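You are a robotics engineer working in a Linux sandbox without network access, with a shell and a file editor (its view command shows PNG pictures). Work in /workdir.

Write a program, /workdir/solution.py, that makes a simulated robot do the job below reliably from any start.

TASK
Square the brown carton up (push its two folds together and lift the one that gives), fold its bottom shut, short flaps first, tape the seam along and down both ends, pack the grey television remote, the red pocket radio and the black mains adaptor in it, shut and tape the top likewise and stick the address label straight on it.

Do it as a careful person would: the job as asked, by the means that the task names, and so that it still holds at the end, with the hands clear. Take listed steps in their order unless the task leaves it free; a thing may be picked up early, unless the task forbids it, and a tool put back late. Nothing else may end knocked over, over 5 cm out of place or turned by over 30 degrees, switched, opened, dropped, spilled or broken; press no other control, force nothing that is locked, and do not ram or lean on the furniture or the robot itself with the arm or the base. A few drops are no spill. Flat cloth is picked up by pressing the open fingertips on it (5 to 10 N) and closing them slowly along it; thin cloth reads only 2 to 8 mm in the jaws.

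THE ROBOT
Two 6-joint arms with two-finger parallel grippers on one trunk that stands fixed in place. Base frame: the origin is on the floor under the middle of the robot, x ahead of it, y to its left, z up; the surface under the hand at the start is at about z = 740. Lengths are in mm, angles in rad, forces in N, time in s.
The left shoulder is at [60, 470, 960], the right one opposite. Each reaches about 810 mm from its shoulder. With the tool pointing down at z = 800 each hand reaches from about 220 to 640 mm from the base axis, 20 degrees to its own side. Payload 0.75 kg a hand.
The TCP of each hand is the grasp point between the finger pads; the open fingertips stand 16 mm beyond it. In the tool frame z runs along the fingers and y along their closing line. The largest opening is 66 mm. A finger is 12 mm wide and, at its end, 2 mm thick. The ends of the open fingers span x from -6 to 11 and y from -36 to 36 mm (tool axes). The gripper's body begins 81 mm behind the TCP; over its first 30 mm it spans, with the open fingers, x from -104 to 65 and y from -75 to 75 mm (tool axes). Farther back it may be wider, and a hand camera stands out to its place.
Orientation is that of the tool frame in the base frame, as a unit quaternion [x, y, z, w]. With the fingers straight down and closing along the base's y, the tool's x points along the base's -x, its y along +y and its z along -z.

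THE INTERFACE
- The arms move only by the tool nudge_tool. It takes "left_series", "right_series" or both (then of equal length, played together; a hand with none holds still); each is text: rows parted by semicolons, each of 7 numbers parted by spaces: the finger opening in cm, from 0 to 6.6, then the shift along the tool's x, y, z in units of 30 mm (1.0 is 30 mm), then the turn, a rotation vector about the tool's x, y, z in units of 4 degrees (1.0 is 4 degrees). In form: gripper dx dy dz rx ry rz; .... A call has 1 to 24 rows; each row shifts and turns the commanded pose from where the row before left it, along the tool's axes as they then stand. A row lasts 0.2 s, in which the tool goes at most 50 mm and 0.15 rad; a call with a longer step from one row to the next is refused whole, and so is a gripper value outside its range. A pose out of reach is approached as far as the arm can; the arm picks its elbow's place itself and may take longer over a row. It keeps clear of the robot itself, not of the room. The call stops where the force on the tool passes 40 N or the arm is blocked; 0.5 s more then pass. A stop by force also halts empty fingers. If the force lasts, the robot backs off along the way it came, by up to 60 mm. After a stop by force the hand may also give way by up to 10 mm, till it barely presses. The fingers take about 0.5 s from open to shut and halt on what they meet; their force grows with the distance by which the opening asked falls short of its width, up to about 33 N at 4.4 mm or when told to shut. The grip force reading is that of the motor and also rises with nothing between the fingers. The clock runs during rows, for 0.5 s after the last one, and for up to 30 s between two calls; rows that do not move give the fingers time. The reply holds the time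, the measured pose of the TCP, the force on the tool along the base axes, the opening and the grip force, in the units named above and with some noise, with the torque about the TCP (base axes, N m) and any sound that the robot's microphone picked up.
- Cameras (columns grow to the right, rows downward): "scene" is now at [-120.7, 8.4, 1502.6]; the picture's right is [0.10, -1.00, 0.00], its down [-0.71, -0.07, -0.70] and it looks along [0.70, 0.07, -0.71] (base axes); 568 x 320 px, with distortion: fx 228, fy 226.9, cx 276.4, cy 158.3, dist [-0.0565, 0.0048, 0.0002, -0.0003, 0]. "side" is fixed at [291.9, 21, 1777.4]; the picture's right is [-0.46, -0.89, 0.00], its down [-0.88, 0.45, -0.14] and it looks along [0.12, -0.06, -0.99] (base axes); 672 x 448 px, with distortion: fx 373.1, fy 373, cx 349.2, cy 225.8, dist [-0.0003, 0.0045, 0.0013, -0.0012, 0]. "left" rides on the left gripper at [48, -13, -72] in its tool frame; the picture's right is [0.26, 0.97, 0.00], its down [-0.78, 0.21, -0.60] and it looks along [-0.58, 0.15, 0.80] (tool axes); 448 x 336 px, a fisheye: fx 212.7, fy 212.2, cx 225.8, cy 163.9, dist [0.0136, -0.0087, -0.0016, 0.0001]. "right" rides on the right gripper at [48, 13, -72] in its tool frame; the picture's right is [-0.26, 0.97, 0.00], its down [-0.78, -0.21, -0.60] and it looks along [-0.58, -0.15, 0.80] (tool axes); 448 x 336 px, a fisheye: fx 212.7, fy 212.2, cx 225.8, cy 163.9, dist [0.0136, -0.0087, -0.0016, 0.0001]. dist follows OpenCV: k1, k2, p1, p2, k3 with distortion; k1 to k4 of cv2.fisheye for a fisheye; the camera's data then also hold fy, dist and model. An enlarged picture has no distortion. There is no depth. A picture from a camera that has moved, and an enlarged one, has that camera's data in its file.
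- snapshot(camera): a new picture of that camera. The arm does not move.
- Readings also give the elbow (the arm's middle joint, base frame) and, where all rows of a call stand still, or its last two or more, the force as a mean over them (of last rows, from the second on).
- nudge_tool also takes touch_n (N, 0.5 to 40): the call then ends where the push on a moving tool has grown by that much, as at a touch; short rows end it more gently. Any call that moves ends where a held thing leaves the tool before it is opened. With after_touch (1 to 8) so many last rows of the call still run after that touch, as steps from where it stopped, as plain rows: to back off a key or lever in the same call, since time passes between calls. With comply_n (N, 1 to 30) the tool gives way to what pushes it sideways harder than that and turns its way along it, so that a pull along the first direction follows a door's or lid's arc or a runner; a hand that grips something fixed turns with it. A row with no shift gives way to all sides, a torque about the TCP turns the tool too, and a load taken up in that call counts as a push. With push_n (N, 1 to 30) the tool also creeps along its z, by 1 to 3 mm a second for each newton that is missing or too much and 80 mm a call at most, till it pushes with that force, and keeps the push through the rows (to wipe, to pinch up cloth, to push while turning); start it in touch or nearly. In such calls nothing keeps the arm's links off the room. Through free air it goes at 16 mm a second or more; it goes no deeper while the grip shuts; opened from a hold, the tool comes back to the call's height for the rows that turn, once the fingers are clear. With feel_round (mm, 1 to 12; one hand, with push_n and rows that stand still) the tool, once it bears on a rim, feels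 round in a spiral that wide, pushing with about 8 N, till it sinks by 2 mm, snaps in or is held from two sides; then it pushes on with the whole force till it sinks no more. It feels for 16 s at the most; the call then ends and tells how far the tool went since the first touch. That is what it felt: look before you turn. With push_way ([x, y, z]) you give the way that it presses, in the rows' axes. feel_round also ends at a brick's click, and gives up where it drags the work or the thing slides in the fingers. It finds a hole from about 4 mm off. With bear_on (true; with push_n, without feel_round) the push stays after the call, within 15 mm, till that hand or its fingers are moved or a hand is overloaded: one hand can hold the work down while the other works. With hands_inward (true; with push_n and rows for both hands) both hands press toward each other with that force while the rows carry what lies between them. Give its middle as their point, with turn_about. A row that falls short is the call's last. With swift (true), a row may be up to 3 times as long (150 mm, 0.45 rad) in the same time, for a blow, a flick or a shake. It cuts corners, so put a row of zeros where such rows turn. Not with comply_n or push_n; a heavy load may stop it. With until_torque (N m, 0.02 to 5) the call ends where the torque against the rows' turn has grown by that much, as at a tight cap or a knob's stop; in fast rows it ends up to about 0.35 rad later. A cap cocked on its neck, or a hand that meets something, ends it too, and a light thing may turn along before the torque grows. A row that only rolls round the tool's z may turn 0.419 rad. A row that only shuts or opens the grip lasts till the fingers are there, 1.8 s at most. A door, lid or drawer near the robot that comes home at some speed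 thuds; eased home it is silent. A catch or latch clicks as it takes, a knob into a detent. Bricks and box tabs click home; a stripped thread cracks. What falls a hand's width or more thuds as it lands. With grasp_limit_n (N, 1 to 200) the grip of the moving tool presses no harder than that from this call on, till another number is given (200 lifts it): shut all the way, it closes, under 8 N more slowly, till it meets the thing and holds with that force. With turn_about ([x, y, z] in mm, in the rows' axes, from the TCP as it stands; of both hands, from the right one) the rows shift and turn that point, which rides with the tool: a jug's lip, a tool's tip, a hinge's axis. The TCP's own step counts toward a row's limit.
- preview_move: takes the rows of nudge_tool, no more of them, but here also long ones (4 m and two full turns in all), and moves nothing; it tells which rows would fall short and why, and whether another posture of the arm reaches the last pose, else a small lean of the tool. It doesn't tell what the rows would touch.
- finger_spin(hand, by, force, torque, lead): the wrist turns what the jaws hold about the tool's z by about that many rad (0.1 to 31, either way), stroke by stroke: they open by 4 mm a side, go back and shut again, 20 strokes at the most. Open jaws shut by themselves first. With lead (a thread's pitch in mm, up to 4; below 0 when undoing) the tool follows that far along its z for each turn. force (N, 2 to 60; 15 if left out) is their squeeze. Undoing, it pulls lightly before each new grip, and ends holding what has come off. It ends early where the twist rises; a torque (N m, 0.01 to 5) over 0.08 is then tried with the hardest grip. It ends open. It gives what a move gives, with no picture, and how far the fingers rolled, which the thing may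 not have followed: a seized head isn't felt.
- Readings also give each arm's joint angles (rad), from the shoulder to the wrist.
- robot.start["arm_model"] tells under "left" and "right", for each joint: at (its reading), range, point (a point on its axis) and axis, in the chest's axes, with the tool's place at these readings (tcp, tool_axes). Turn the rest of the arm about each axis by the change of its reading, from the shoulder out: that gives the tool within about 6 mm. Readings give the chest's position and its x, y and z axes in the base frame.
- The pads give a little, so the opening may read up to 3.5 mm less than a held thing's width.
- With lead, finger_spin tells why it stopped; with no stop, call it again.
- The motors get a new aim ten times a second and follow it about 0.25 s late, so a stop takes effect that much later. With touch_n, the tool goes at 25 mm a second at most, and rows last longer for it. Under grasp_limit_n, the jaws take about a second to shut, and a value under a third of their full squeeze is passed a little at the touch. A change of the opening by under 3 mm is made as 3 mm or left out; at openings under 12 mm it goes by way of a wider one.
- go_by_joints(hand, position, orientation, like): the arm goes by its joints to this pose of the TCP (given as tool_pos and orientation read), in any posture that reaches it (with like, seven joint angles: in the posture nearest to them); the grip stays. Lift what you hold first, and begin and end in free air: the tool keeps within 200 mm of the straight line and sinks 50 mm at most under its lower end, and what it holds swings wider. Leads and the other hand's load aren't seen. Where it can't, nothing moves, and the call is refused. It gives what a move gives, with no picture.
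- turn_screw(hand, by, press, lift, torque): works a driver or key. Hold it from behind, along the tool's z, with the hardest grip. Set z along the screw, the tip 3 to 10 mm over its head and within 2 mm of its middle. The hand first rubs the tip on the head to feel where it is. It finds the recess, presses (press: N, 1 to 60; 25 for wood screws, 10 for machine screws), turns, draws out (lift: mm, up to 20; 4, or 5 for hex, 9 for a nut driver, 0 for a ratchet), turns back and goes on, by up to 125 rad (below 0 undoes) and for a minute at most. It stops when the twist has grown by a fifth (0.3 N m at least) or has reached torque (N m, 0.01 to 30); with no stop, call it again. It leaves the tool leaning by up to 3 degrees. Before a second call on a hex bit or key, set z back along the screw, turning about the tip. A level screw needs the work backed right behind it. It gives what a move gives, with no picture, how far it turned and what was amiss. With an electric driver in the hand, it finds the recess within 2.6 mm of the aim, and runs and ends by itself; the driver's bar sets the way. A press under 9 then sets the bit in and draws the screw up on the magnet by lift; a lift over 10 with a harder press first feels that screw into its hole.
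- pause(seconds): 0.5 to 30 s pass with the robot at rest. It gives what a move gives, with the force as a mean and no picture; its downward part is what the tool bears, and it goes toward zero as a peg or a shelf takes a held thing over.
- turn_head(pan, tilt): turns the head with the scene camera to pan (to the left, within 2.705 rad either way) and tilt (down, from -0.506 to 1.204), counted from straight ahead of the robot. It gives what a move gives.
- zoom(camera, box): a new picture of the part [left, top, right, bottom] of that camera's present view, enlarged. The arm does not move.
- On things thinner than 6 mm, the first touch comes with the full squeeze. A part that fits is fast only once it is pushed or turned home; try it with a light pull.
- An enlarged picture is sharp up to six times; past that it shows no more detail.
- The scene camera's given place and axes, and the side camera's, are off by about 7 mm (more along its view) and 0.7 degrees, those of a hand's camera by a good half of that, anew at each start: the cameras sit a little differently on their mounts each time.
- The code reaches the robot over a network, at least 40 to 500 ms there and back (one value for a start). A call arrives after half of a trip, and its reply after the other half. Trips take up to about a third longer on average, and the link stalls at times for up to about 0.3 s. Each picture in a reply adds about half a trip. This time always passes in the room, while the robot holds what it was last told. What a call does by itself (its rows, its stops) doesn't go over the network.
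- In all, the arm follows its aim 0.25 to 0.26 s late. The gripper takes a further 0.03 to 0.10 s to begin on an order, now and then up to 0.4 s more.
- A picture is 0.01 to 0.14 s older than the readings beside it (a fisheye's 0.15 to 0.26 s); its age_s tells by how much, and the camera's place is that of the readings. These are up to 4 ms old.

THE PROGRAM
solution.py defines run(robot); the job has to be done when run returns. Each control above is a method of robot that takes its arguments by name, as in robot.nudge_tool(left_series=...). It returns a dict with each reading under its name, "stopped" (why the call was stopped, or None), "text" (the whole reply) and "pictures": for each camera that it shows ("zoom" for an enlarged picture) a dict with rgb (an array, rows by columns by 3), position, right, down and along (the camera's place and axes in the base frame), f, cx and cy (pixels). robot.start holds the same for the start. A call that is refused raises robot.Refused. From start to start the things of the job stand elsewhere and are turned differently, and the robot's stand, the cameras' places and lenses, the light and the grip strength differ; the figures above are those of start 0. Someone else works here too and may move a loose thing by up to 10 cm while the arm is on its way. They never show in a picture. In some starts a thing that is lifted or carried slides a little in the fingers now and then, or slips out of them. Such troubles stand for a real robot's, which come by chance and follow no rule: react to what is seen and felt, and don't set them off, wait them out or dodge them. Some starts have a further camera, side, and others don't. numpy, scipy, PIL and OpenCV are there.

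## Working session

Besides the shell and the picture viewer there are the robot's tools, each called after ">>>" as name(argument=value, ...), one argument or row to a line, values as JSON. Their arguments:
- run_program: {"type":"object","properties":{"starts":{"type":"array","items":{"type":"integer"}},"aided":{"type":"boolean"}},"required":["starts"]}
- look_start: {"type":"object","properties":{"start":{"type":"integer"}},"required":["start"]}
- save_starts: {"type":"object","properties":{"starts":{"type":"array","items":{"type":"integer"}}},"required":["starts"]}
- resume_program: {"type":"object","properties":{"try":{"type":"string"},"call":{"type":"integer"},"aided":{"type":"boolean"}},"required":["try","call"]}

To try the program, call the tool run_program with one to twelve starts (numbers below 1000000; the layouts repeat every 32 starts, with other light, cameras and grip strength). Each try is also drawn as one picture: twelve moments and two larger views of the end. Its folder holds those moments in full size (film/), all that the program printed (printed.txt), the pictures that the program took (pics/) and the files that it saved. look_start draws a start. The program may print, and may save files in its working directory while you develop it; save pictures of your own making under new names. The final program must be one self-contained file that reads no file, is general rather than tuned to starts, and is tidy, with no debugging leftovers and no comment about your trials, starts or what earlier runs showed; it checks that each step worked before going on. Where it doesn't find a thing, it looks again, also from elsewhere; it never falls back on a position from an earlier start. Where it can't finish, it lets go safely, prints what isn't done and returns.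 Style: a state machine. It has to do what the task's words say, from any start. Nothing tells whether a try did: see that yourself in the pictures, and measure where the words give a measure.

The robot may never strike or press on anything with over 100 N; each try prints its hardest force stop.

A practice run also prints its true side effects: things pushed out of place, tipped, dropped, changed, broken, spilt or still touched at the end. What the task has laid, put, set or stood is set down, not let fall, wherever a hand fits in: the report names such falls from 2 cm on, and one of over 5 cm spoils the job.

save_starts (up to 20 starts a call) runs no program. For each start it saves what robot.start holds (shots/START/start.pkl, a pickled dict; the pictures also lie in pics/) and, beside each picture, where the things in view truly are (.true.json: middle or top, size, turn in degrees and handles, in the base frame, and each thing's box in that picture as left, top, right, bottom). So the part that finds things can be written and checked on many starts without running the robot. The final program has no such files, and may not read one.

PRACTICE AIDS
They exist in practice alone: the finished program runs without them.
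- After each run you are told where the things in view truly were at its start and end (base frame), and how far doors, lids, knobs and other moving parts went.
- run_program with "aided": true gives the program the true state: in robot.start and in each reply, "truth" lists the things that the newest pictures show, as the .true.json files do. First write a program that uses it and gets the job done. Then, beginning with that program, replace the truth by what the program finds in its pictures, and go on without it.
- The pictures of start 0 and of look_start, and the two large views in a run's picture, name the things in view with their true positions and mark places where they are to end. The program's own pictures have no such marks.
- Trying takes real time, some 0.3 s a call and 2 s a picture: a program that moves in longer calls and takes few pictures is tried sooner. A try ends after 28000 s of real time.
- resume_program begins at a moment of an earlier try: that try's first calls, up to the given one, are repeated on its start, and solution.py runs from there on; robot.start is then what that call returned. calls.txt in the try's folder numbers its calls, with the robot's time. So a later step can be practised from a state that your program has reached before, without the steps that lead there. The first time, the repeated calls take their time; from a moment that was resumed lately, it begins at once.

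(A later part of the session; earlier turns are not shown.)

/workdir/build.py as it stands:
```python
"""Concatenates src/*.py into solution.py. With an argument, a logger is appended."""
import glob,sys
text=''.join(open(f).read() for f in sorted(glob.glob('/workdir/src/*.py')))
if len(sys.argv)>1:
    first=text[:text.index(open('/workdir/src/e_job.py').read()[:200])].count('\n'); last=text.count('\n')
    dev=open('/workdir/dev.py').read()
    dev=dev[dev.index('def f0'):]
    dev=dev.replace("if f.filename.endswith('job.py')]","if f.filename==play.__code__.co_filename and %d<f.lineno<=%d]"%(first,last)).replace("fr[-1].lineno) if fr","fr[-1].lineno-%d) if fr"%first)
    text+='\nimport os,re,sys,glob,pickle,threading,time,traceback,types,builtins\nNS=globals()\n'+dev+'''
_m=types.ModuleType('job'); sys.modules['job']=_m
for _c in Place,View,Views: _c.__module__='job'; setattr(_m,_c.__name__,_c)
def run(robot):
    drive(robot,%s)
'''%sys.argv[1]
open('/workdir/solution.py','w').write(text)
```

```bash
cd /workdir; sed -n 421,820p src/e_job.py
```

```text
    def tape_far_end(self, gun):
        self.arms.go('right', gun.pose(OUT + 22, -35, 5))
        self.arms.creep({'right': [gun.pose(OUT + 12, -48, 5)]})
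        gun.bear(OUT + 2, -48, 5, gun.lid.u, 1.8, 24)
        gun.lid = Place(gun.lid.at(gun.where()[0] + 1 - OUT), gun.lid.yaw)
        for up in -48, -36, -24, -13:
            gun.wring(OUT - 4, up, 5, gun.lid.u, 0.2)
        gun.twist = 0
        gun.roll((OUT + 3, -10, 5), (OUT + 3, 16, 5), *[(OUT - 8, 32, 5)] * 3)

    def tape_seam(self, gun):
        """Halfway along, the left hand gives way and takes hold again behind the roller."""
        arms, lid, axes = self.arms, gun.lid, self.holder(self.box)
        gun.plan((102, 28, 15), (35, -8, 12), (-55, -8, -35), (-112, -8, -35), (-OUT - 14, -7, -58), (-OUT, -54, -58))
        for along in 99, 89, 79:
            gun.roll((along, 28, 15))
            top = gun.bear(along, 4, 15, Z, 6, 24)[1]
            if gun.where()[0] < along + 7:
                break
            gun.roll((gun.where()[0] + 3, 28, 15))
        require(abs(gun.where()[1] - 10) < 14, 'the roller is not on the lid')
        top = gun.bear(55, top, 15, Z, 6, 6)[1]
        gun.roll((35, top, 12))
        self.check_hold('right', 'gun', HANDLE)
        arms.shift('left', 45 * Z)
        arms.go('left', by_tip(lid.at(25, 58, 45), axes), by_tip(lid.at(25, 58, 14), axes), grip=20)
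        arms.creep({'left': [by_tip(lid.at(25, 58, 2), axes)]})
        arms.press({'left': -16 * Z})
        gun.roll((-15, top, -15))
        top = gun.bear(-55, top, -35, Z, 5.5, 10)[1]
        top = gun.bear(-102, top, -35, Z, 5.5, 6)[1]
        felt = Place(lid.at(up=np.clip(gun.where()[1] - 9, -9, 6)), lid.yaw)
        gun.roll((-112, top, -35))
        gun.lid = felt
        gun.roll((-114, 18, -45), (-OUT - 6, 16, -54), (-OUT - 10, -7, -58))

    def tape_near_end(self, gun):
        arms = self.arms
        arms.creep({'right': [gun.pose(-OUT - 6, -8, -58)]})
        for up in -8, -23, -38, -54:
            gun.wring(4 - OUT, up, -58, -gun.lid.u, 0.06)
        arms.heard('snap')
        for lean in -48, -40, -33, -26:
            gun.roll((4 - OUT, -54, lean))
            if arms.heard('snap'):
                break
        gun.twist = 0
        gun.roll((-OUT - 14, -50, lean))
        arms.shift('right', 110 * Z)

    def return_gun(self):
        arms = self.arms
        way = self.gun_way(self.gun_home)[::-1]
        p, axes = way[0]
        if not arms.parked('left'):
            self.rise('left', 70)
            arms.park('left')
        along, across, up = self.box.local(Gun(arms, self.box).roller())
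        if np.hypot(along, across) < 200:
            self.rise('right', 75 - up)
            arms.go('right', (p + (self.box.origin[2] + 65 - TABLE) * Z, axes))
        arms.go('right', (p + 15 * Z, axes))
        arms.creep({'right': way[:1]})
        arms.go('right', *way[1:], steady=True)
        arms.held = None
        arms.grip('right', 66, rows=4)
        arms.shift('right', 90 * Z)
        arms.park('right')
        return 'check_tape'

    def check_tape(self):
        """Looks at the seam and the near end from the head, and at the far end from the right hand.

        Glare can hide a spot of tape, so a seam that has been gone over again may show a small gap.
        """
        self.flaps[2:] = 53, 53
        sprung = fit_open_box(self.eyes.look(self.box.origin, 560), self.box, 110, self.flaps)
        if sprung.score > 0.5:
            self.box = sprung
        box = self.find_box(shut=True)
        front, back = self.eyes.look(box.origin, 380), self.eyes.glance(box.at(HALF_LONG), 130 * box.u - 60 * box.v)
        near, far = ([(end * HALF_LONG, -down) for down in range(12, 41, 7)] for end in (-1, 1))
        seam, *ends = front.taped(box, SEAM), front.taped(box, near), back.taped(box, far)
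        print('covered', round(seam, 2), *ends)
        if min(seam, *ends) > max(0.94 - 0.1 * self.setbacks['tapes', self.upright], 0.7):
            self.steps_done = 4 if self.upright else 2
            return 'take_label' if self.upright else 'turn_over'
        self.setbacks['tapes', self.upright] += 1
        require(self.setbacks['tapes', self.upright] < 7, 'the tape does not stick')
        if seam < 0.6 and sprung.score > 0.55 and max(sprung.flaps[2:]) < 70:
            self.box = sprung
            self.centred_box()
        return 'fold_long'

    # ------------------------------------------------------------ turning over and packing

    def turn_over(self):
        """The hands press the long walls between them. The left is the pivot, while the right rolls the carton over."""
        arms, box = self.arms, self.box
        self.choose_site(-195, -7)
        lean = max(self.stretch(box), self.stretch(self.site))

        def hands(off, *steps):
            poses = {h: [] for h in HANDS}
            for roll, clear in steps:
                part, tilt = roll / 180, 86 + roll / 18
                height = HALF_LONG * sind(roll) + max(106 * cosd(roll), -65 * cosd(roll)) + clear
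                axis = Place(at_height(box.origin + (self.site.origin - box.origin) * part, TABLE + height),
                             box.yaw + (self.site.yaw - box.yaw) * part)
                rolled = rot(Z, axis.yaw) @ rot(Y, 15 - roll) @ leaning(Y, tilt, X)
                poses['left'].append(by_tip(axis.at(0, HALF_WIDE + off + 3, 4), leaning(heading(axis.yaw - 90 + lean), 62, axis.u)))
                poses['right'].append(by_tip(axis.at(0, -HALF_WIDE - off), rolled))
            return poses

        def squeeze():
            return sum(side * (arms.pose(h)[0] - arms.target(h)[0]) @ box.v for h, side in zip(HANDS, (1, -1)))

        arms.fly({h: poses[0] for h, poses in hands(50, (0, 110)).items()}, {'left': 0, 'right': 64})
        arms.move(hands(25, (0, 3)))
        arms.creep(hands(8, (0, 0)))
        off = -2
        for _ in range(4):
            arms.move(hands(off, (0, 0)), speed=30, steady=True)
            if squeeze() > 9:
                break
            off -= (11 - squeeze()) / 2
        arms.move(hands(off, (0, 25)), speed=80, steady=True)
        for rolls in np.arange(15, 181, 15).reshape(6, 2):
            arms.move(hands(off, *[(roll, 22) for roll in rolls]), speed=100, spin=30, steady=True)
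        arms.move(hands(off, (180, -1)), speed=40, steady=True)
        arms.move(hands(22, (180, 4)), speed=60)
        arms.move(hands(45, (180, 130)))
        arms.park()
        return 'find_side'

    def find_side(self):
        """Sees whether the taped bottom is still up or the carton stands on it."""
        view = self.eyes.look(self.site.at(up=100), 650)
        taped = fit_shut_box(view, self.box, 110)
        upright = fit_open_box(view, Place(self.site.at(up=WALL + CARD), self.site.yaw), 110, [0, 0, 0, 0])
        if view.taped(taped, SEAM) > 0.6 and taped.score > upright.score:
            self.box = taped
            self.setbacks['turns'] += 1
            require(self.setbacks['turns'] < 4, 'the carton does not turn over')
            return 'turn_over'
        require(upright.score > 0.55, 'the carton does not stand on its bottom')
        self.upright, self.box, self.flaps = True, upright, [0, 0, 0, 0]
        return 'spread'

    def spread(self):
        """Bends the long flaps outward, which makes room for the hand."""
        arms, box = self.arms, self.centred_box()

        def both(*steps):
            return {h: [self.beside_flap(box, h, angle * part, *rest) for angle, *rest in steps] for h, part in zip(HANDS, (0.72, 1))}

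        inside = {h: poses[0] for h, poses in both((0, -38)).items()}
        arms.fly({h: (p + 60 * Z, axes) for h, (p, axes) in inside.items()}, {'left': 60, 'right': 50})
        arms.move(both((0, -38)))
        arms.move(both((-15, -22), (-30, -22), (-45, -22, 50), (-60, -30, 45)), speed=60)
        arms.call('pause', seconds=2)
        arms.move({h: [(arms.target(h)[0] + 110 * Z, arms.target(h)[1])] for h in HANDS})
        arms.park()
        self.flaps[2:] = -15, -28
        return 'pack'

    def way_to(self, hand, item, along, twist, tilt):
        """Tool poses down to a grip on a thing beside the carton, keeping off the edge of its open flap."""
        place = Place(item.at(along), item.yaw + twist)
        across = self.box.local(place.origin)[1]
        entry = place.origin + np.sign(across) * max(0, 188 - abs(across)) * self.box.v
        high = entry + (205 * Z - 50 * self.box.v if hand == 'right' else 140 * Z)
        tips = high, entry + 120 * Z, entry + 45 * Z, place.at(up=45), place.at(up=7)
        return [by_tip(tip, leaning(place.u, tilt, place.v)) for tip in tips]

    def pack(self):
        """The right hand stows what it can take, and the left passes it the rest. The radio goes in last, on top."""
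        box = self.find_box()
        if self.carried and not self.lies_outside(self.carried):
            self.packed.append(self.carried)
        self.carried = None
        items = {name: self.eyes.find(name) for name in ITEMS if name not in self.packed}
        if not items:
            self.steps_done = 3
            return 'fold_short'

        def takes(hand, name, item, along, twist, tilt):
            fingers = Place(item.at(along), item.yaw + twist).grid((-10 - tilt / 2, 0, 10), (-40, -33, 33, 40))
            return gap(items, name, fingers) > 3 and reaches(hand, self.way_to(hand, item, along, twist, tilt))

        def relays(name):
            length, width, _ = ITEMS[name]
            for across, ahead in itertools.product((195, 210, 180, 165, 225, 240), (0, 20, 40, 60)):
                relay = Place(at_height(box.at(length / 2 - 115 + ahead, across), TABLE), 0)
                outline = relay.grid(np.linspace(-length, length, 16) / 2, (-width / 2 - 10, 0, width / 2 + 10))
                if gap(items, name, outline) > 3 and takes('right', name, relay, *GRIP):
                    yield relay

        due = sorted(items.keys() - {'radio'} or items, key=lambda name: items[name].origin[1] + 0.5 * items[name].origin[0])
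        in_the_way = [name for name in items if name not in due and box.local(items[name].origin)[1] > 0]
        for names in due, in_the_way:
            for name in names:
                if takes('right', name, items[name], *GRIP):
                    if name in due:
                        self.stow(name, items[name])
                    else:
                        self.shift_item('right', name, items[name], GRIP)
                    return 'pack'
            for off, name, twist, tilt in itertools.product((0, 0.1, -0.1, 0.2, -0.2, 0.3, -0.3), names, (0, -12, -24), (0, 10, 20, 30, 38)):
                grip = off * ITEMS[name][0], twist, tilt
                if (ITEMS[name][1] < 50 or not twist) and takes('left', name, items[name], *grip):
                    for relay in relays(name):
                        if takes('left', name, relay, grip[0], 0, tilt):
                            self.shift_item('left', name, items[name], grip, relay)
                            return 'pack'
        self.push_apart(items)
        raise Trouble('there was no room to take the things')

    def push_apart(self, items):
        """Pushes one of the things along its length, to where it has the most room."""
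        feeder, pushes = self.eyes.seen['label'].origin[0], []
        for name, way, by, hand, tilt in itertools.product(items, (1, -1), (40, 70, 100), HANDS, (0, 20)):
            item, (length, width, _) = items[name], ITEMS[name]
            start, end, goal = (Place(item.at(way * along), item.yaw) for along in (-length / 2 - 25, by - length / 2 - 8, by))
            tips = start.at(up=150), start.at(up=10), end.at(up=10), end.at(-10 * way, 0, 150)
            poses = [by_tip(tip, leaning(item.u, tilt, item.v)) for tip in tips]
            free = gap(items, name, start.outline(24, 30)) > 5 and min(abs(self.box.local(tip)[1]) for tip in tips) > 160
            if free and 75 + length / 2 < feeder - goal.origin[0] < 365 - length / 2 and reaches(hand, poses):
                pushes.append((min(30, gap(items, name, goal.outline(length, width))) - by / 20 - tilt / 20, hand, poses))
        if pushes:
            _, hand, poses = max(pushes, key=lambda push: push[0])
            self.arms.fly({hand: poses[0]}, {hand: 20})
            self.arms.go(hand, *poses[1:], speed=70)

    def lies_outside(self, name):
        try:
            return self.box.distance(self.eyes.find(name).origin[None], 2 * HALF_LONG, 2 * HALF_WIDE) > 0
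        except Trouble:
            return False

    def pick(self, hand, name, item, grip):
        """Takes a thing across its width and lifts it. Gives the fingertips' height over its underside.

        Close beside the carton the hand brushes its flap, so the carton is then looked for again.
        """
        arms = self.arms
        way = self.way_to(hand, item, *grip)
        arms.fly({hand: way[0]}, {hand: 66})
        arms.go(hand, way[1])
        way = self.way_to(hand, self.eyes.confirm(name, hand), *grip)
        arms.go(hand, *way[2:4])
        arms.settle(hand, within=1.5)
        arms.creep({hand: way[4:]})
        height = arms.tip(hand)[2] - TABLE
        require(height < ITEMS[name][2] - 6, 'a finger is not down beside the %s' % name)
        arms.grip(hand, 0, rows=4)
        self.check_hold(hand, name, ITEMS[name][1])

        def put_back():
            if np.linalg.norm(arms.pose(hand)[0] - way[3][0]) > 90:
                self.rise(hand, TABLE + 205 - arms.tip(hand)[2])
                arms.go(hand, *way[:2])
            arms.go(hand, *way[2:])
            arms.grip(hand, 66)
            arms.go(hand, *way[3::-1])

        arms.held, self.put_back = hand, put_back
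        arms.go(hand, *way[3:1:-1])
        self.check_hold(hand, name, ITEMS[name][1])
        if hand == 'right':
            arms.go(hand, *way[1::-1])
            if abs(self.box.local(item.origin)[1]) < 175:
                arms.play({hand: swing(arms.aim[hand], PARK[hand])})
                self.find_box()
        return height

    def shift_item(self, hand, name, item, grip, spot=None):
        """Sets a thing down on a spot, or else on the carton's right."""
        arms = self.arms
        height = self.pick(hand, name, item, grip)
        spot = spot or Place(at_height(self.box.at(10, -205), TABLE), 0)
        way = self.way_to(hand, spot, grip[0], 0, grip[2])
        arms.go(hand, *way[0 if hand == 'right' else 2:4])
        self.check_hold(hand, name, ITEMS[name][1])
        arms.creep({hand: [by_tip(spot.at(grip[0], 0, height - 1), way[4][1])]})
        arms.held, self.eyes.seen[name] = None, spot
        arms.grip(hand, 66)
        arms.go(hand, *way[3::-1])
        arms.park(hand)

    def stow(self, name, item):
        arms = self.arms
        across, turn, bed, lean = STOWED[name]
        height = self.pick('right', name, item, GRIP)
        floor = Place(at_height(self.box.origin, TABLE + 2 * CARD), self.box.yaw)
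        axes = rot(floor.u, lean) @ rot(Z, turn) @ leaning(floor.u, GRIP[2], floor.v)
        down = [by_tip(floor.at(0, across * part, up), axes) for part, up in ((0.6, 200), (0.8, 100), (1, 35 + bed))]
        self.carried = name
        arms.go('right', down[0])
        self.check_hold('right', name, ITEMS[name][1])
        arms.go('right', *down[1:], speed=90)
        arms.creep({'right': [by_tip(floor.at(0, across, bed + height + abs(lean) / 3), axes)]}, speed=40)
        arms.held = None
        arms.grip('right', min(66, ITEMS[name][1] + 12))
        arms.go('right', *down[::-1])
        arms.grip('right', 66)
        stowed = SHAPES[name].locate(self.eyes.snapshot('right'), Place(floor.at(0, across, bed), floor.yaw + turn), 50, 30)
        print('stowed', name, floor.local(stowed.origin).round(), round(stowed.yaw - floor.yaw), round(stowed.score, 2))
        arms.park('right')
        if stowed.score > 0.65:
            self.packed.append(name)
            self.carried = None

    # ------------------------------------------------------------ labelling

    def take_label(self):
        """Gets a finger under the end that stands out from the feeder, bends that end up, pinches it and peels."""
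        arms, label = self.arms, self.eyes.find('label')
        axes = leaning(label.u, 35, -label.u)

        def under(bend, opening, back=0.0, up=0.0, lean=0):
            end = label.at(22 * (1 - cosd(bend)) - 57 - back, 0, 22 * sind(bend) + up)
            return end - 2 * axes[:, 2] - opening / 2 * axes[:, 1], rot(label.v, -lean) @ axes @ rot(Y, -self.skew)

        peeling = (50, 0, -5, 20), (50, 0, -20, 90, 13), (50, 0, 10, 140, 13)
        for self.skew in 0, 4, 8, 12, 16:
            if reaches('right', [under(*step) for step in ((50, 30),) + peeling], 5):
                break
        arms.fly({'right': under(0, 30, 40, 100)}, {'right': 30})
        arms.go('right', under(0, 30, 22, 20))
        arms.creep({'right': [under(0, 30, 18)]})
        arms.creep({'right': [under(0, 30)]})
        arms.creep({'right': [under(20, 30), under(35, 30), under(50, 30)]}, speed=30)
        arms.creep({'right': [under(50, 0, 0, 2)]}, {'right': 0}, speed=30)
        arms.grip('right', 0)
        arms.go('right', *[under(*step) for step in peeling], speed=50)
        return 'stick_label'

    def label_place(self):
        return Place(self.box.at(0, 27, CARD), self.box.yaw)

    def stick_label(self):
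        """Sets the label's free end on the lid, lays the rest down towards the robot and draws the fingers off."""
        arms, spot = self.arms, self.label_place()

        def holding(along, up, tilt=58):
            p, axes = by_tip(spot.at(along, 0, up), leaning(spot.u, tilt, -spot.u))
            return p, axes @ rot(Y, -self.skew)

        arms.go('right', holding(30, 130, 35), holding(-5, 95))
        for angles in (45,), (60, 74), (86,):
            arms.creep({'right': [holding(62 - 99 * sind(angle), 99 * cosd(angle) + 2) for angle in angles]})
        arms.grip('right', 12)
        arms.creep({'right': [holding(-48, 11), holding(-75, 11)]}, speed=40)
        arms.shift('right', 70 * Z)
        return 'press_label'

    def press_label(self):
        """Presses the label on, spot by spot, along its sides and along its middle."""
        arms, spot = self.arms, self.label_place()

        def on(along, up):
            return by_tip(spot.at(along, 0, up), leaning(spot.u, 0, spot.v))

        arms.fly({'right': on(0, 70)}, {'right': 56})
        for opening in 56, 18:
            arms.go('right', on(0, 15), grip=opening)
            arms.creep({'right': [on(0, -3)]})
            arms.press({'right': -9 * Z})
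            along = 0
            for following in 16, 32, 48, -16, -32, -48:
                arms.go('right', on(along, 18), on(following, 18), on(following, -3), on(following, -3), steady=True)
                along = following
            arms.go('right', on(along, 20))
        arms.go('right', on(0, 120))
        arms.park()
        return 'check_label'

    def check_label(self):
        self.find_box(shut=True)
        spot = self.label_place()
        label = SHAPES['stuck label'].locate(self.eyes.look(spot.origin, 300), spot, 50, 30)
        if label.score < 0.7:
            self.setbacks['labels'] += 1
            require(self.setbacks['labels'] < 4, 'the label is not on the carton')
            return 'take_label'
        if abs(label.yaw - spot.yaw) > 5:
            print('Not done: the label is %.0f degrees askew' % abs(label.yaw - spot.yaw))
        return 'done'


def run(robot):
    Job(robot).run()
```

```bash
cd /workdir; python3 build.py "600,until=('arrange',)"; cat src/b_things.py src/d_eyes.py
```

```text
# ---------------------------------------------------------------- the things of the job

HALF_LONG, HALF_WIDE, HALF_FLAT = 113.5, 78.5, 186.5
CARD, WALL, FLAP = 3.5, 92.0, 75.5
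ITEMS = {'remote': (150, 44, 20), 'radio': (105, 56, 28), 'adaptor': (76, 46, 30)}
SEAM = [(along, CARD) for along in range(-100, 101, 10)]
# In the carton: across, turn, height over the floor, the hand's lean. Only the flat remote lies under the short flaps.
STOWED = {'remote': (36, 0, 0, 15), 'adaptor': (-26, 0, 0, -12), 'radio': (-11, -90, 30, 0)}
GRIP = (0, 0, 9)
GUN_GRIP = np.array([-200.0, 34, -7])
GUN_TO_TOOL = np.diag([-1.0, 1, -1]) @ rot(Y, 22)
GUN_MASS, GUN_WEIGHT = np.array([80.0, 15, 0]), 3.8
ROLL_TO_ROLLER, ROLLER, HANDLE = (110, -59), 12.0, 23.0
OUT, TAPE_FORCE = HALF_LONG + ROLLER, 5.3


class Place:
    """A level frame: its origin, u along the thing and away from the robot, v to the left."""

    def __init__(self, origin, yaw, **findings):
        self.__dict__.update(findings)
        self.origin = np.array(origin, float)
        self.yaw = yaw
        self.u, self.v = heading(yaw), heading(yaw + 90)

    def at(self, along=0.0, across=0.0, up=0.0):
        return self.origin + along * self.u + across * self.v + up * Z

    def local(self, p):
        return (p - self.origin) @ np.array([self.u, self.v, Z]).T

    def grid(self, alongs, acrosses, up=0.0):
        return np.array([self.at(along, across, up) for along in alongs for across in acrosses])

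    def outline(self, length, width):
        steps = np.linspace(-0.5, 0.5, 11)
        return np.concatenate([self.grid(steps * length, (-width / 2, width / 2)), self.grid((-length / 2, length / 2), steps * width)])

    def distance(self, points, length, width):
        """From the nearest of the points to a rectangle about the origin, seen from above; below 0 for one inside."""
        beyond = abs(self.local(points)[:, :2]) - [length / 2, width / 2]
        return (np.linalg.norm(beyond.clip(0), axis=1) + beyond.max(1).clip(max=0)).min()


def gap(items, name, points):
    """From the points to the nearest of the {name: place} things that go into the carton, but for the one named."""
    return min((place.distance(points, *ITEMS[other][:2]) for other, place in items.items() if other != name), default=np.inf)


class Gun:
    """The tape gun in the right hand. Its axes run to its nose, to its roll and along its roller.

    It is worked nose down, by the roller's place along the lid and up from it, and by how far the nose leans towards
    the robot. droop is how far it has turned in the jaws, and twist how far the wrist is wrung against it.
    """

    def __init__(self, arms, lid):
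        self.arms, self.lid = arms, lid
        self.droop = self.twist = 0.0
        self.righting = 8

    def axes(self, lean):
        return rot(self.lid.v, lean) @ np.stack([-Z, self.lid.u, -self.lid.v], 1)

    def hold(self):
        return rot(Y, -self.droop) @ GUN_TO_TOOL @ rot(Z, self.twist)

    def pose(self, along, up, lean):
        """The wrist makes up for so much of the droop as righting says. As the gun leans back, its roller veers to the right."""
        axes = self.axes(lean) @ rot(Y, max(0, self.droop - self.righting))
        return self.lid.at(along, np.interp(lean, (-35, 12), (8, -1.5)), up) + axes @ GUN_GRIP, axes @ self.hold()

    def plan(self, *steps):
        """Rights the gun no more than lets the wrist follow through these steps, also when it is wrung."""
        for self.righting in 6, 3, 0, -3, -6, -9:
            try:
                path = straight('right', self.arms.aim['right'], [self.pose(*step) for step in steps])
            except Trouble:
                continue
            if max(abs(q[3]) for q in path) < 2.9:
                return

    def roller(self):
        p, axes = self.arms.pose('right')
        return p - axes @ self.hold().T @ GUN_GRIP

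    def where(self):
        return self.lid.local(self.roller())[::2]

    def roll(self, *steps):
        self.arms.go('right', *[self.pose(*step) for step in steps], speed=50, spin=25, steady=True)

    def lever(self, lean, normal):
        return np.cross(normal, self.axes(lean) @ GUN_GRIP) @ self.arms.pose('right')[1][:, 2]

    def bearing(self, lean, normal):
        """The force with which a surface bears the roller, from the torque on the wrist less the gun's weight."""
        weight = np.cross(self.axes(lean) @ GUN_MASS, -GUN_WEIGHT * Z)
        torque = 1000 * np.array(self.arms.reply['right_wrist_torque']) - weight
        return torque @ self.arms.pose('right')[1][:, 2] / self.lever(lean, normal)

    def bear(self, along, up, lean, normal, force, most):
        """Rolls to a spot and pushes on into the surface till the roller bears with that force. Gives the new spot."""
        spot, way = np.array([along, up], float), -np.array([normal @ self.lid.u, normal @ Z])
        self.roll((*spot, lean))
        for _ in range(6):
            step = min(8, most, 3 * (force - self.bearing(lean, normal)))
            if step < 1.5:
                break
            spot, most = spot + step * way, most - step
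            self.roll((*spot, lean))
        return spot

    def wring(self, along, up, lean, normal, slip):
        """Rolls to a spot on a wall and presses there by turning the wrist, since the gun gives in the jaws."""
        self.roll((along, up, lean))
        for _ in range(8):
            step = min(5, 25 - abs(self.twist), 1 + 2.5 * (TAPE_FORCE - self.bearing(lean, normal)))
            if step < 1.2:
                break
            self.twist -= step * np.sign(self.lever(lean, normal))
            self.droop += step * slip
            self.roll((along, up, lean))


# ---------------------------------------------------------------- finding things

# Postures in which the hand cameras see the bench from many sides, with the wrists turned in many ways.
SURVEY = {'left': [[0.75, 0.69, 0.86, 0.07, 1.81, -0.43], [0.82, 0.71, 0.84, -0.33, 1.86, -0.97],
                   [0.12, -0.15, 2.07, 0.88, 1.42, -0.94], [0.16, -0.06, 2.2, 0.81, 0.98, -1.67],
                   [0.48, -0.3, 2.12, -0.25, 0.37, -2.18], [1.39, -0.41, 2.36, -1.02, 1.37, -0.13],
                   [1.2, 0.07, 1.9, -0.4, 1.04, 0.42]],
          'right': [[1.29, 0.09, 2.05, -0.71, 1.47, 0.67], [0.82, 0.65, 1.23, -0.66, 1.76, -0.77],
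                    [-0.07, 0.18, 1.79, 0.27, 1.25, -1.79], [-0.36, -0.63, 2.7, 0.74, 0.8, -1.98],
                    [0.89, -1.07, 2.67, -0.88, 1.11, -1.15], [-0.28, -0.41, 2.06, 0.37, 1.68, -0.62],
                    [0.71, -0.39, 2.55, 0.93, 0.39, -0.2]]}
# The height at which each thing is looked for, how far it may be turned and how wide a close picture of it is.
SOUGHT = {'remote': (TABLE, 180, 300), 'radio': (TABLE, 180, 300), 'adaptor': (TABLE, 180, 300), 'label': (815, 30, 260),
          'gun': (770, 60, 480), 'flat carton': (TABLE, 30, 480)}
BENCH = (640, -300, 830), (600, 10, 770), (380, 20, 750), (400, -330, 750)


class Eyes:
    """Takes pictures and finds the things in them."""

    def __init__(self, arms):
        self.arms = arms
        self.errors = dict(left=np.zeros(12), right=np.zeros(12), scene=np.zeros(6))
        self.scene = None
        self.seen = {}

    def snapshot(self, camera):
        picture = self.arms.call('snapshot', camera=camera)['pictures'][camera]
        return View(picture, camera, self.arms.read(camera) if camera in HANDS else None).correct(self.errors)

    def look(self, point, size):
        """An enlarged scene picture that is about size mm wide and high at a point."""
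        scene = self.scene
        half = size / 2 * scene.focal / ((point - scene.position) @ scene.axes[:, 2])
        middle = scene.pixels(np.array(point, float))
        box = np.clip(np.r_[middle - half, middle + half], 0, np.tile(scene.rgb.shape[1::-1], 2))
        picture = self.arms.call('zoom', camera='scene', box=[int(side) for side in box])['pictures']['zoom']
        return View(picture, 'scene').correct(self.errors)

    def look_twice(self, point, size):
        """The enlarged scene picture together with one from the right side."""
        return Views(self.look(point, size), self.glance(point, 215 * heading(-75), 28))

    def calibrate(self):
        """Finds the joints' offsets and the cameras' true places from pictures of the bench."""
        arms, views = self.arms, []
        arms.call('turn_head', pan=-0.25, tilt=0.85)
        for postures_ in zip(*SURVEY.values()):
            paths = {h: swing(arms.aim[h], np.array(q)) for h, q in zip(HANDS, postures_)}
            arms.play({h: path + path[-1:] * 2 for h, path in paths.items()}, dict.fromkeys(HANDS, 66))
            views += [self.snapshot(h) for h in HANDS]
        arms.park()
        self.scene = self.snapshot('scene')
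        views += [self.look(point, 480) for point in BENCH]
        errors, meeting = camera_errors(views)
        require(meeting > 400, 'the pictures do not agree')
        self.errors = errors
        self.scene.correct(errors)
        for h in HANDS:
            arms.aim[h] = arms.aim[h] + errors[h][6:] - arms.offset[h]
            arms.offset[h] = errors[h][6:]

    def glance(self, point, side=None, lean=0):
        """A picture of a point from the right hand, held above it and to one side, its fingers leaning towards the point."""
        arms = self.arms
        outward = unit(at_height(point - SHOULDER['right'], 0))
        side = -170 * outward if side is None else side
        stands = [at_height(point + side - back * outward, 1030) for back in range(0, 200, 20)]
        fingers = [rot(np.cross(outward, Z), tilt) @ rot(np.cross(Z, side), lean) @ -Z for tilt in (0, 12, 24)]
        poses = [(p, frame(z, np.cross(point - p, z))) for p in stands for z in fingers]
        arms.fly({'right': max(poses, key=lambda pose: reaches('right', [pose]))})
        arms.grip('right', 66, rows=2)
        view = self.snapshot('right')
        arms.park('right')
        return view

    def search(self, name, fit, guess, size, least, spans=(40, 140), look=None):
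        """Looks for a thing near the guess, then farther from it, and then from the right hand if that is free."""
        look = look or self.look
        for reach in spans:
            place = fit(look(guess.origin, size + 2 * max(0, reach - 40)), guess, reach)
            if reach > 40:
                place = fit(look(place.origin, size), place, 20)
            if place.score > least:
                return place
        if self.arms.parked('right'):
            place = fit(self.glance(guess.origin), guess, spans[-1])
        require(place.score > least, 'the %s is not to be seen' % name)
        return place

    def find(self, name):
        """Where a thing lies: looked for where it was last seen, and else all over the bench."""
        height, turn, size = SOUGHT[name]
        shape = SHAPES[name]
        whole = 420 if shape.shades else 150
        guess, spans = (self.seen[name], (40, whole)) if name in self.seen else (Place([470, -230, height], 0), (whole,))
        place = self.search(name, lambda *where: shape.locate(*where, turn), guess, size, 0.76 if shape.shades else 0.5, spans)
        self.seen[name] = Place(place.origin, wrap(place.yaw, 180)) if name in ITEMS else place
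        return self.seen[name]

    def shifted(self, name, by, least):
        """Whether a thing is no longer where it was last seen."""
        guess = self.seen[name]
        place = SHAPES[name].locate(self.look(guess.origin, SOUGHT[name][2]), guess, by, 2)
        return place.score < least

    def confirm(self, name, hand):
        """Where a thing lies by the camera of the hand that is about to take it."""
        self.arms.grip(hand, 66, rows=1)
        guess = self.seen[name]
        place = SHAPES[name].locate(self.snapshot(hand), guess, 30, 180 if name in ITEMS else 15)
        place = Place(place.origin, guess.yaw + wrap(place.yaw - guess.yaw, 180), score=place.score)
        still = np.linalg.norm(place.origin - guess.origin) < 14 and abs(place.yaw - guess.yaw) < 10
        require(place.score > 0.62 and still, 'the %s has been moved' % name)
        return place
```

>>> run_program(
  starts=[0],
)

```text
start 0: the program ran to its end; ended at 41 s after 33 calls; force stops 0; side effects: none; picture: runs/083_start0/film.png
truly, at the start (base frame, mm): brown carton middle [375.0, -80.0, 742.0], turned -90.0 degrees; grey television remote middle [340.0, 175.0, 750.0], turned -90.0 degrees; brown carton inside top [335.0, -80.0, 818.0], turned -90.0 degrees; red pocket radio middle [320.0, 92.0, 754.0], turned -90.0 degrees; black mains adaptor middle [495.0, 130.0, 755.0], turned -90.0 degrees; address label middle [579.0, -50.0, 815.0], turned -90.0 degrees; brown carton back wall middle [375.0, -230.0, 751.0], turned to 178.0 degrees (shut 90.0, open 0.0); brown carton back top flap middle [459.0, -230.0, 751.0], turned to 0.0 degrees (shut 90.0, open 0.0); brown carton back bottom flap middle [291.0, -230.0, 751.0], turned to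 0.0 degrees (shut 90.0, open 0.0); brown carton left wall middle [375.0, -45.0, 748.0], turned to 2.0 degrees (shut 90.0, open 0.0); brown carton front top flap middle [459.0, -80.0, 742.0], turned to 0.0 degrees (shut 90.0, open 0.0); brown carton front bottom flap middle [291.0, -80.0, 742.0], turned to 0.0 degrees (shut 90.0, open 0.0); brown carton left top flap middle [455.0, -45.0, 748.0], turned to 0.0 degrees (shut 90.0, open 0.0); brown carton left bottom flap middle [295.0, -45.0, 748.0], turned to 0.0 degrees (shut 90.0, open 0.0); label feeder middle [605.0, -50.0, 777.0], turned -90.0 degrees; red tape gun middle [405.0, -460.0, 769.0], turned 10.0 degrees
truly, at the end (base frame, mm): brown carton middle [375.0, -80.0, 742.0], turned -90.0 degrees; grey television remote middle [340.0, 175.0, 750.0], turned -90.0 degrees; brown carton inside top [335.0, -80.0, 818.0], turned -90.0 degrees; red pocket radio middle [320.0, 92.0, 754.0], turned -90.0 degrees; black mains adaptor middle [495.0, 130.0, 755.0], turned -90.0 degrees; address label middle [579.0, -50.0, 815.0], turned -90.0 degrees; red tape gun middle [405.0, -460.0, 769.0], turned 10.0 degrees; brass thumb nut middle [542.0, -374.0, 1374.0], turned -90.0 degrees; brown carton right bottom flap middle [295.0, -265.0, 744.0], turned to -0.0 degrees (shut 90.0, open 0.0); brown carton right wall middle [375.0, -265.0, 744.0], turned to 2.0 degrees (shut 90.0, open 0.0); ribbed board rest middle [645.0, -610.0, 1370.0], turned -90.0 degrees; mug middle [70.0, -810.0, 847.0], turned 110.0 degrees; brown carton right top flap middle [455.0, -265.0, 744.0], turned to -0.0 degrees (shut 90.0, open 0.0); brown carton back bottom flap middle [291.0, -230.0, 751.0], turned to 0.0 degrees (shut 90.0,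 open 0.0); brown carton back wall middle [375.0, -230.0, 751.0], turned to 178.0 degrees (shut 90.0, open 0.0)
truly, parts that move: brown carton back wall turns from 90 (shut) to 0 (open) degrees: 178 at the start, 178 to 178 on the way, 178 at the end; brown carton back top flap turns from 90 (shut) to 0 (open) degrees: 0 at the start, 0 to 0 on the way, 0 at the end; brown carton back bottom flap turns from 90 (shut) to 0 (open) degrees: 0 at the start, 0 to 0 on the way, 0 at the end; brown carton left wall turns from 90 (shut) to 0 (open) degrees: 2 at the start, 2 to 2 on the way, 2 at the end; brown carton front top flap turns from 90 (shut) to 0 (open) degrees: 0 at the start, 0 to 0 on the way, 0 at the end; brown carton front bottom flap turns from 90 (shut) to 0 (open) degrees: 0 at the start, 0 to 0 on the way, 0 at the end; brown carton left top flap turns from 90 (shut) to 0 (open) degrees: 0 at the start, 0 to 0 on the way, 0 at the end; brown carton left bottom flap turns from 90 (shut) to 0 (open) degrees: 0 at the start, 0 to 0 on the way, 0 at the end
```

```bash
cd /workdir; cat runs/083_start0/log.txt | tail -8; python3 build.py "3400,most=14"; df -h /workdir | tail -1
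```

```text
#11 survey:86 |L[365 290 938] e[0 1 6] F[1 1 6] w66 |R[296 -447 926] e[-0 -0 4] F[10 -3 3] w66
#14 survey:86 |L[454 287 1076] e[-2 2 9] F[2 -1 -6] w66 |R[274 -441 1028] e[-2 -0 6] F[6 -0 -7] w66
#18 survey:86 |L[276 293 1033] e[0 1 4] F[5 -12 2] w66 |R[268 -451 1041] e[-1 -2 4] F[-7 4 -7] w66
#21 survey:86 |L[271 130 946] e[1 -1 8] F[-4 11 -2] w66 |R[268 -207 948] e[1 -1 6] F[3 -2 6] w66
#24 survey:86 |L[329 399 1059] e[-1 -2 4] F[3 -0 -7] w66 |R[328 -538 1057] e[-1 -0 3] F[-8 3 -7] w66
offsets [0.7 0.1 -0.2 -3.8 0.8 -2.8] [1.4 0.5 -0.2 -3.2 -2.7 -1.5]
  #33 see label (2) [582 -45] y1 s0.81
== arrange call 33 t 38
/dev/vda        252G  6.0G   76G   8% /
```

>>> run_program(
  starts=[160,161,163,166,167,168,169,171,173,178,180,183],
)

```text
start 160: the program ran to its end; ended at 893 s after 503 calls; force stops 0; side effects: none; picture: runs/084_start160/film.png
truly, at the start (base frame, mm): brown carton middle [375.0, -80.0, 742.0], turned -90.0 degrees; grey television remote middle [340.0, 175.0, 750.0], turned -90.0 degrees; brown carton inside top [335.0, -80.0, 818.0], turned -90.0 degrees; red pocket radio middle [320.0, 92.0, 754.0], turned -90.0 degrees; black mains adaptor middle [495.0, 130.0, 755.0], turned -90.0 degrees; address label middle [579.0, -50.0, 815.0], turned -90.0 degrees; brown carton left bottom flap middle [295.0, -45.0, 748.0], turned to 0.0 degrees (shut 90.0, open 0.0); brown carton front bottom flap middle [291.0, -80.0, 742.0], turned to 0.0 degrees (shut 90.0, open 0.0); brown carton left wall middle [375.0, -45.0, 748.0], turned to 2.0 degrees (shut 90.0, open 0.0); brown carton back wall middle [375.0, -230.0, 751.0], turned to 178.0 degrees (shut 90.0, open 0.0); brown carton back bottom flap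 middle [291.0, -230.0, 751.0], turned to 0.0 degrees (shut 90.0, open 0.0); brown carton left top flap middle [455.0, -45.0, 748.0], turned to 0.0 degrees (shut 90.0, open 0.0); brown carton front top flap middle [459.0, -80.0, 742.0], turned to 0.0 degrees (shut 90.0, open 0.0); brown carton back top flap middle [459.0, -230.0, 751.0], turned to 0.0 degrees (shut 90.0, open 0.0); label feeder middle [605.0, -50.0, 777.0], turned -90.0 degrees; red t-shirt middle [691.0, 139.0, 772.0], its own corners (two of the hem, then the upper outer ends) [[687.0, 218.0, 741.0], [695.0, 146.0, 741.0], [593.0, 90.0, 741.0], [768.0, 194.0, 741.0]], the middle of its top edge [669.0, 56.0, 745.0], 20% lying open
truly, at the end (base frame, mm): brown carton middle [342.0, -110.0, 787.0], turned -6.0 degrees; grey television remote middle [331.0, -150.0, 757.0], turned -96.0 degrees; brown carton inside top [334.0, -187.0, 748.0], turned -6.0 degrees; red pocket radio middle [339.0, -196.0, 789.0], turned 172.0 degrees; black mains adaptor middle [328.0, -210.0, 760.0], turned -97.0 degrees; address label middle [579.0, -50.0, 815.0], turned -90.0 degrees; red tape gun middle [399.0, -412.0, 789.0], turned 162.0 degrees; brown carton back top flap middle [326.0, -233.0, 856.0], turned to 53.3 degrees (shut 90.0, open 0.0); brown carton back wall middle [323.0, -263.0, 787.0], turned to 88.9 degrees (shut 90.0, open 0.0); brown carton right top flap middle [406.0, -194.0, 830.0], turned to 88.1 degrees (shut 90.0, open 0.0); brown carton left top flap middle [259.0, -180.0, 830.0], turned to 88.1 degrees (shut 90.0, open 0.0); mug middle [70.0, -810.0, 847.0], turned 110.0 degrees
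truly, parts that move: brown carton left bottom flap turns from 90 (shut) to 0 (open) degrees: 0 at the start, 0 to 147.8 on the way, 89.7 at the end; brown carton front bottom flap turns from 90 (shut) to 0 (open) degrees: 0 at the start, 0 to 90.3 on the way, 90 at the end; brown carton left wall turns from 90 (shut) to 0 (open) degrees: 2 at the start, 2 to 135 on the way, 91.1 at the end; brown carton back wall turns from 90 (shut) to 0 (open) degrees: 178 at the start, 45 to 178 on the way, 88.9 at the end; brown carton back bottom flap turns from 90 (shut) to 0 (open) degrees: 0 at the start, -6.8 to 90.3 on the way, 90 at the end; brown carton left top flap turns from 90 (shut) to 0 (open) degrees: 0 at the start, -4.2 to 143.4 on the way, 88.1 at the end; brown carton front top flap turns from 90 (shut) to 0 (open) degrees: 0 at the start, -29.1 to 90.2 on the way, 53.2 at the end; brown carton back top flap turns from 90 (shut) to 0 (open) degrees: 0 at the start, -54.4 to 90.3 on the way, 53.3 at the end

start 161: the program ran to its end; ended at 1003 s after 592 calls; force stops 0; side effects: none; picture: runs/084_start161/film.png
truly, at the start (base frame, mm): brown carton middle [477.0, -202.0, 742.0], turned -92.0 degrees; grey television remote middle [407.0, 142.0, 750.0], turned 93.0 degrees; brown carton inside top [437.0, -201.0, 818.0], turned -92.0 degrees; red pocket radio middle [424.0, 43.0, 754.0], turned -76.0 degrees; black mains adaptor middle [537.0, 67.0, 755.0], turned -88.0 degrees; address label middle [653.0, -79.0, 815.0], turned -97.0 degrees; brown carton front bottom flap middle [393.0, -199.0, 742.0], turned to 0.0 degrees (shut 90.0, open 0.0); brown carton left bottom flap middle [398.0, -164.0, 748.0], turned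 to 0.0 degrees (shut 90.0, open 0.0); brown carton left wall middle [478.0, -167.0, 748.0], turned to 2.0 degrees (shut 90.0, open 0.0); brown carton back bottom flap middle [388.0, -349.0, 751.0], turned to 0.0 degrees (shut 90.0, open 0.0); brown carton back wall middle [472.0, -352.0, 751.0], turned to 178.0 degrees (shut 90.0, open 0.0); brown carton left top flap middle [558.0, -169.0, 748.0], turned to 0.0 degrees (shut 90.0, open 0.0); brown carton front top flap middle [560.0, -204.0, 742.0], turned to 0.0 degrees (shut 90.0, open 0.0); brown carton back top flap middle [556.0, -354.0, 751.0], turned to 0.0 degrees (shut 90.0, open 0.0); red tape gun middle [442.0, -540.0, 769.0], turned 15.0 degrees; label feeder middle [679.0, -82.0, 777.0], turned -97.0 degrees
truly, at the end (base frame, mm): brown carton middle [397.0, -106.0, 787.0], turned -8.0 degrees; grey television remote middle [397.0, -144.0, 757.0], turned 84.0 degrees; brown carton inside top [386.0, -182.0, 748.0], turned -8.0 degrees; red pocket radio middle [379.0, -180.0, 787.0], turned 177.0 degrees; black mains adaptor middle [390.0, -221.0, 760.0], turned -97.0 degrees; address label middle [391.0, -160.0, 835.0], turned -98.0 degrees; red tape gun middle [444.0, -540.0, 769.0], turned 12.0 degrees; brown carton back top flap middle [385.0, -221.0, 833.0], turned to 90.1 degrees (shut 90.0, open 0.0); brown carton back wall middle [380.0, -259.0, 787.0], turned to 91.7 degrees (shut 90.0, open 0.0); brown carton left top flap middle [315.0, -172.0, 829.0], turned to 90.0 degrees (shut 90.0, open 0.0); brown carton right top flap middle [461.0, -193.0, 829.0], turned to 90.0 degrees (shut 90.0, open 0.0)
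truly, parts that move: brown carton front bottom flap turns from 90 (shut) to 0 (open) degrees: 0 at the start, 0 to 90.4 on the way, 90 at the end; brown carton left bottom flap turns from 90 (shut) to 0 (open) degrees: 0 at the start, -0.4 to 151 on the way, 89.7 at the end; brown carton left wall turns from 90 (shut) to 0 (open) degrees: 2 at the start, 2 to 135 on the way, 88.3 at the end; brown carton back bottom flap turns from 90 (shut) to 0 (open) degrees: 0 at the start, -6.5 to 90.5 on the way, 90 at the end; brown carton back wall turns from 90 (shut) to 0 (open) degrees: 178 at the start, 45 to 178 on the way, 91.7 at the end; brown carton left top flap turns from 90 (shut) to 0 (open) degrees: 0 at the start, -0.8 to 143.6 on the way, 90 at the end; brown carton front top flap turns from 90 (shut) to 0 (open) degrees: 0 at the start, -32.7 to 90.3 on the way, 90.3 at the end; brown carton back top flap turns from 90 (shut) to 0 (open) degrees: 0 at the start, -54.9 to 90.3 on the way, 90.1 at the end

start 163: the program ran to its end; ended at 999 s after 553 calls; force stops 0; side effects: none; picture: runs/084_start163/film.png
truly, at the start (base frame, mm): brown carton middle [473.0, -105.0, 742.0], turned -103.0 degrees; grey television remote middle [417.0, 143.0, 750.0], turned -85.0 degrees; brown carton inside top [435.0, -96.0, 818.0], turned -103.0 degrees; red pocket radio middle [316.0, 44.0, 754.0], turned -55.0 degrees; black mains adaptor middle [553.0, 102.0, 755.0], turned -99.0 degrees; address label middle [649.0, -82.0, 815.0], turned -97.0 degrees; brown carton left bottom flap middle [403.0, -52.0, 748.0], turned to 0.0 degrees (shut 90.0, open 0.0); brown carton front bottom flap middle [392.0, -86.0, 742.0], turned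 to 0.0 degrees (shut 90.0, open 0.0); brown carton left wall middle [481.0, -71.0, 748.0], turned to 2.0 degrees (shut 90.0, open 0.0); brown carton back bottom flap middle [357.0, -232.0, 751.0], turned to 0.0 degrees (shut 90.0, open 0.0); brown carton left top flap middle [559.0, -89.0, 748.0], turned to 0.0 degrees (shut 90.0, open 0.0); brown carton back wall middle [439.0, -251.0, 751.0], turned to 178.0 degrees (shut 90.0, open 0.0); brown carton front top flap middle [555.0, -124.0, 742.0], turned to 0.0 degrees (shut 90.0, open 0.0); brown carton back top flap middle [521.0, -270.0, 751.0], turned to 0.0 degrees (shut 90.0, open 0.0)
truly, at the end (base frame, mm): brown carton middle [407.0, -114.0, 787.0], turned -8.0 degrees; grey television remote middle [409.0, -145.0, 757.0], turned -103.0 degrees; brown carton inside top [396.0, -190.0, 748.0], turned -8.0 degrees; red pocket radio middle [393.0, -205.0, 789.0], turned 173.0 degrees; black mains adaptor middle [400.0, -215.0, 760.0], turned -96.0 degrees; address label middle [402.0, -165.0, 835.0], turned -98.0 degrees; red tape gun middle [463.0, -526.0, 769.0], turned 14.0 degrees; brown carton back top flap middle [395.0, -229.0, 833.0], turned to 90.1 degrees (shut 90.0, open 0.0); brown carton back wall middle [390.0, -267.0, 787.0], turned to 92.1 degrees (shut 90.0, open 0.0); brown carton left top flap middle [326.0, -179.0, 829.0], turned to 90.0 degrees (shut 90.0, open 0.0); brown carton right top flap middle [471.0, -202.0, 829.0], turned to 90.0 degrees (shut 90.0, open 0.0)
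truly, parts that move: brown carton left bottom flap turns from 90 (shut) to 0 (open) degrees: 0 at the start, -1 to 156.2 on the way, 89.7 at the end; brown carton front bottom flap turns from 90 (shut) to 0 (open) degrees: 0 at the start, 0 to 90.3 on the way, 90 at the end; brown carton left wall turns from 90 (shut) to 0 (open) degrees: 2 at the start, 2 to 135 on the way, 87.9 at the end; brown carton back bottom flap turns from 90 (shut) to 0 (open) degrees: 0 at the start, -7.8 to 90.4 on the way, 90 at the end; brown carton left top flap turns from 90 (shut) to 0 (open) degrees: 0 at the start, 0 to 143.7 on the way, 90 at the end; brown carton back wall turns from 90 (shut) to 0 (open) degrees: 178 at the start, 45 to 178 on the way, 92.1 at the end; brown carton front top flap turns from 90 (shut) to 0 (open) degrees: 0 at the start, -35.8 to 90.3 on the way, 90.3 at the end; brown carton back top flap turns from 90 (shut) to 0 (open) degrees: 0 at the start, -54.5 to 90.3 on the way, 90.1 at the end

start 166: the program ran to its end; ended at 1119 s after 579 calls; force stops 0; side effects: none; picture: runs/084_start166/film.png
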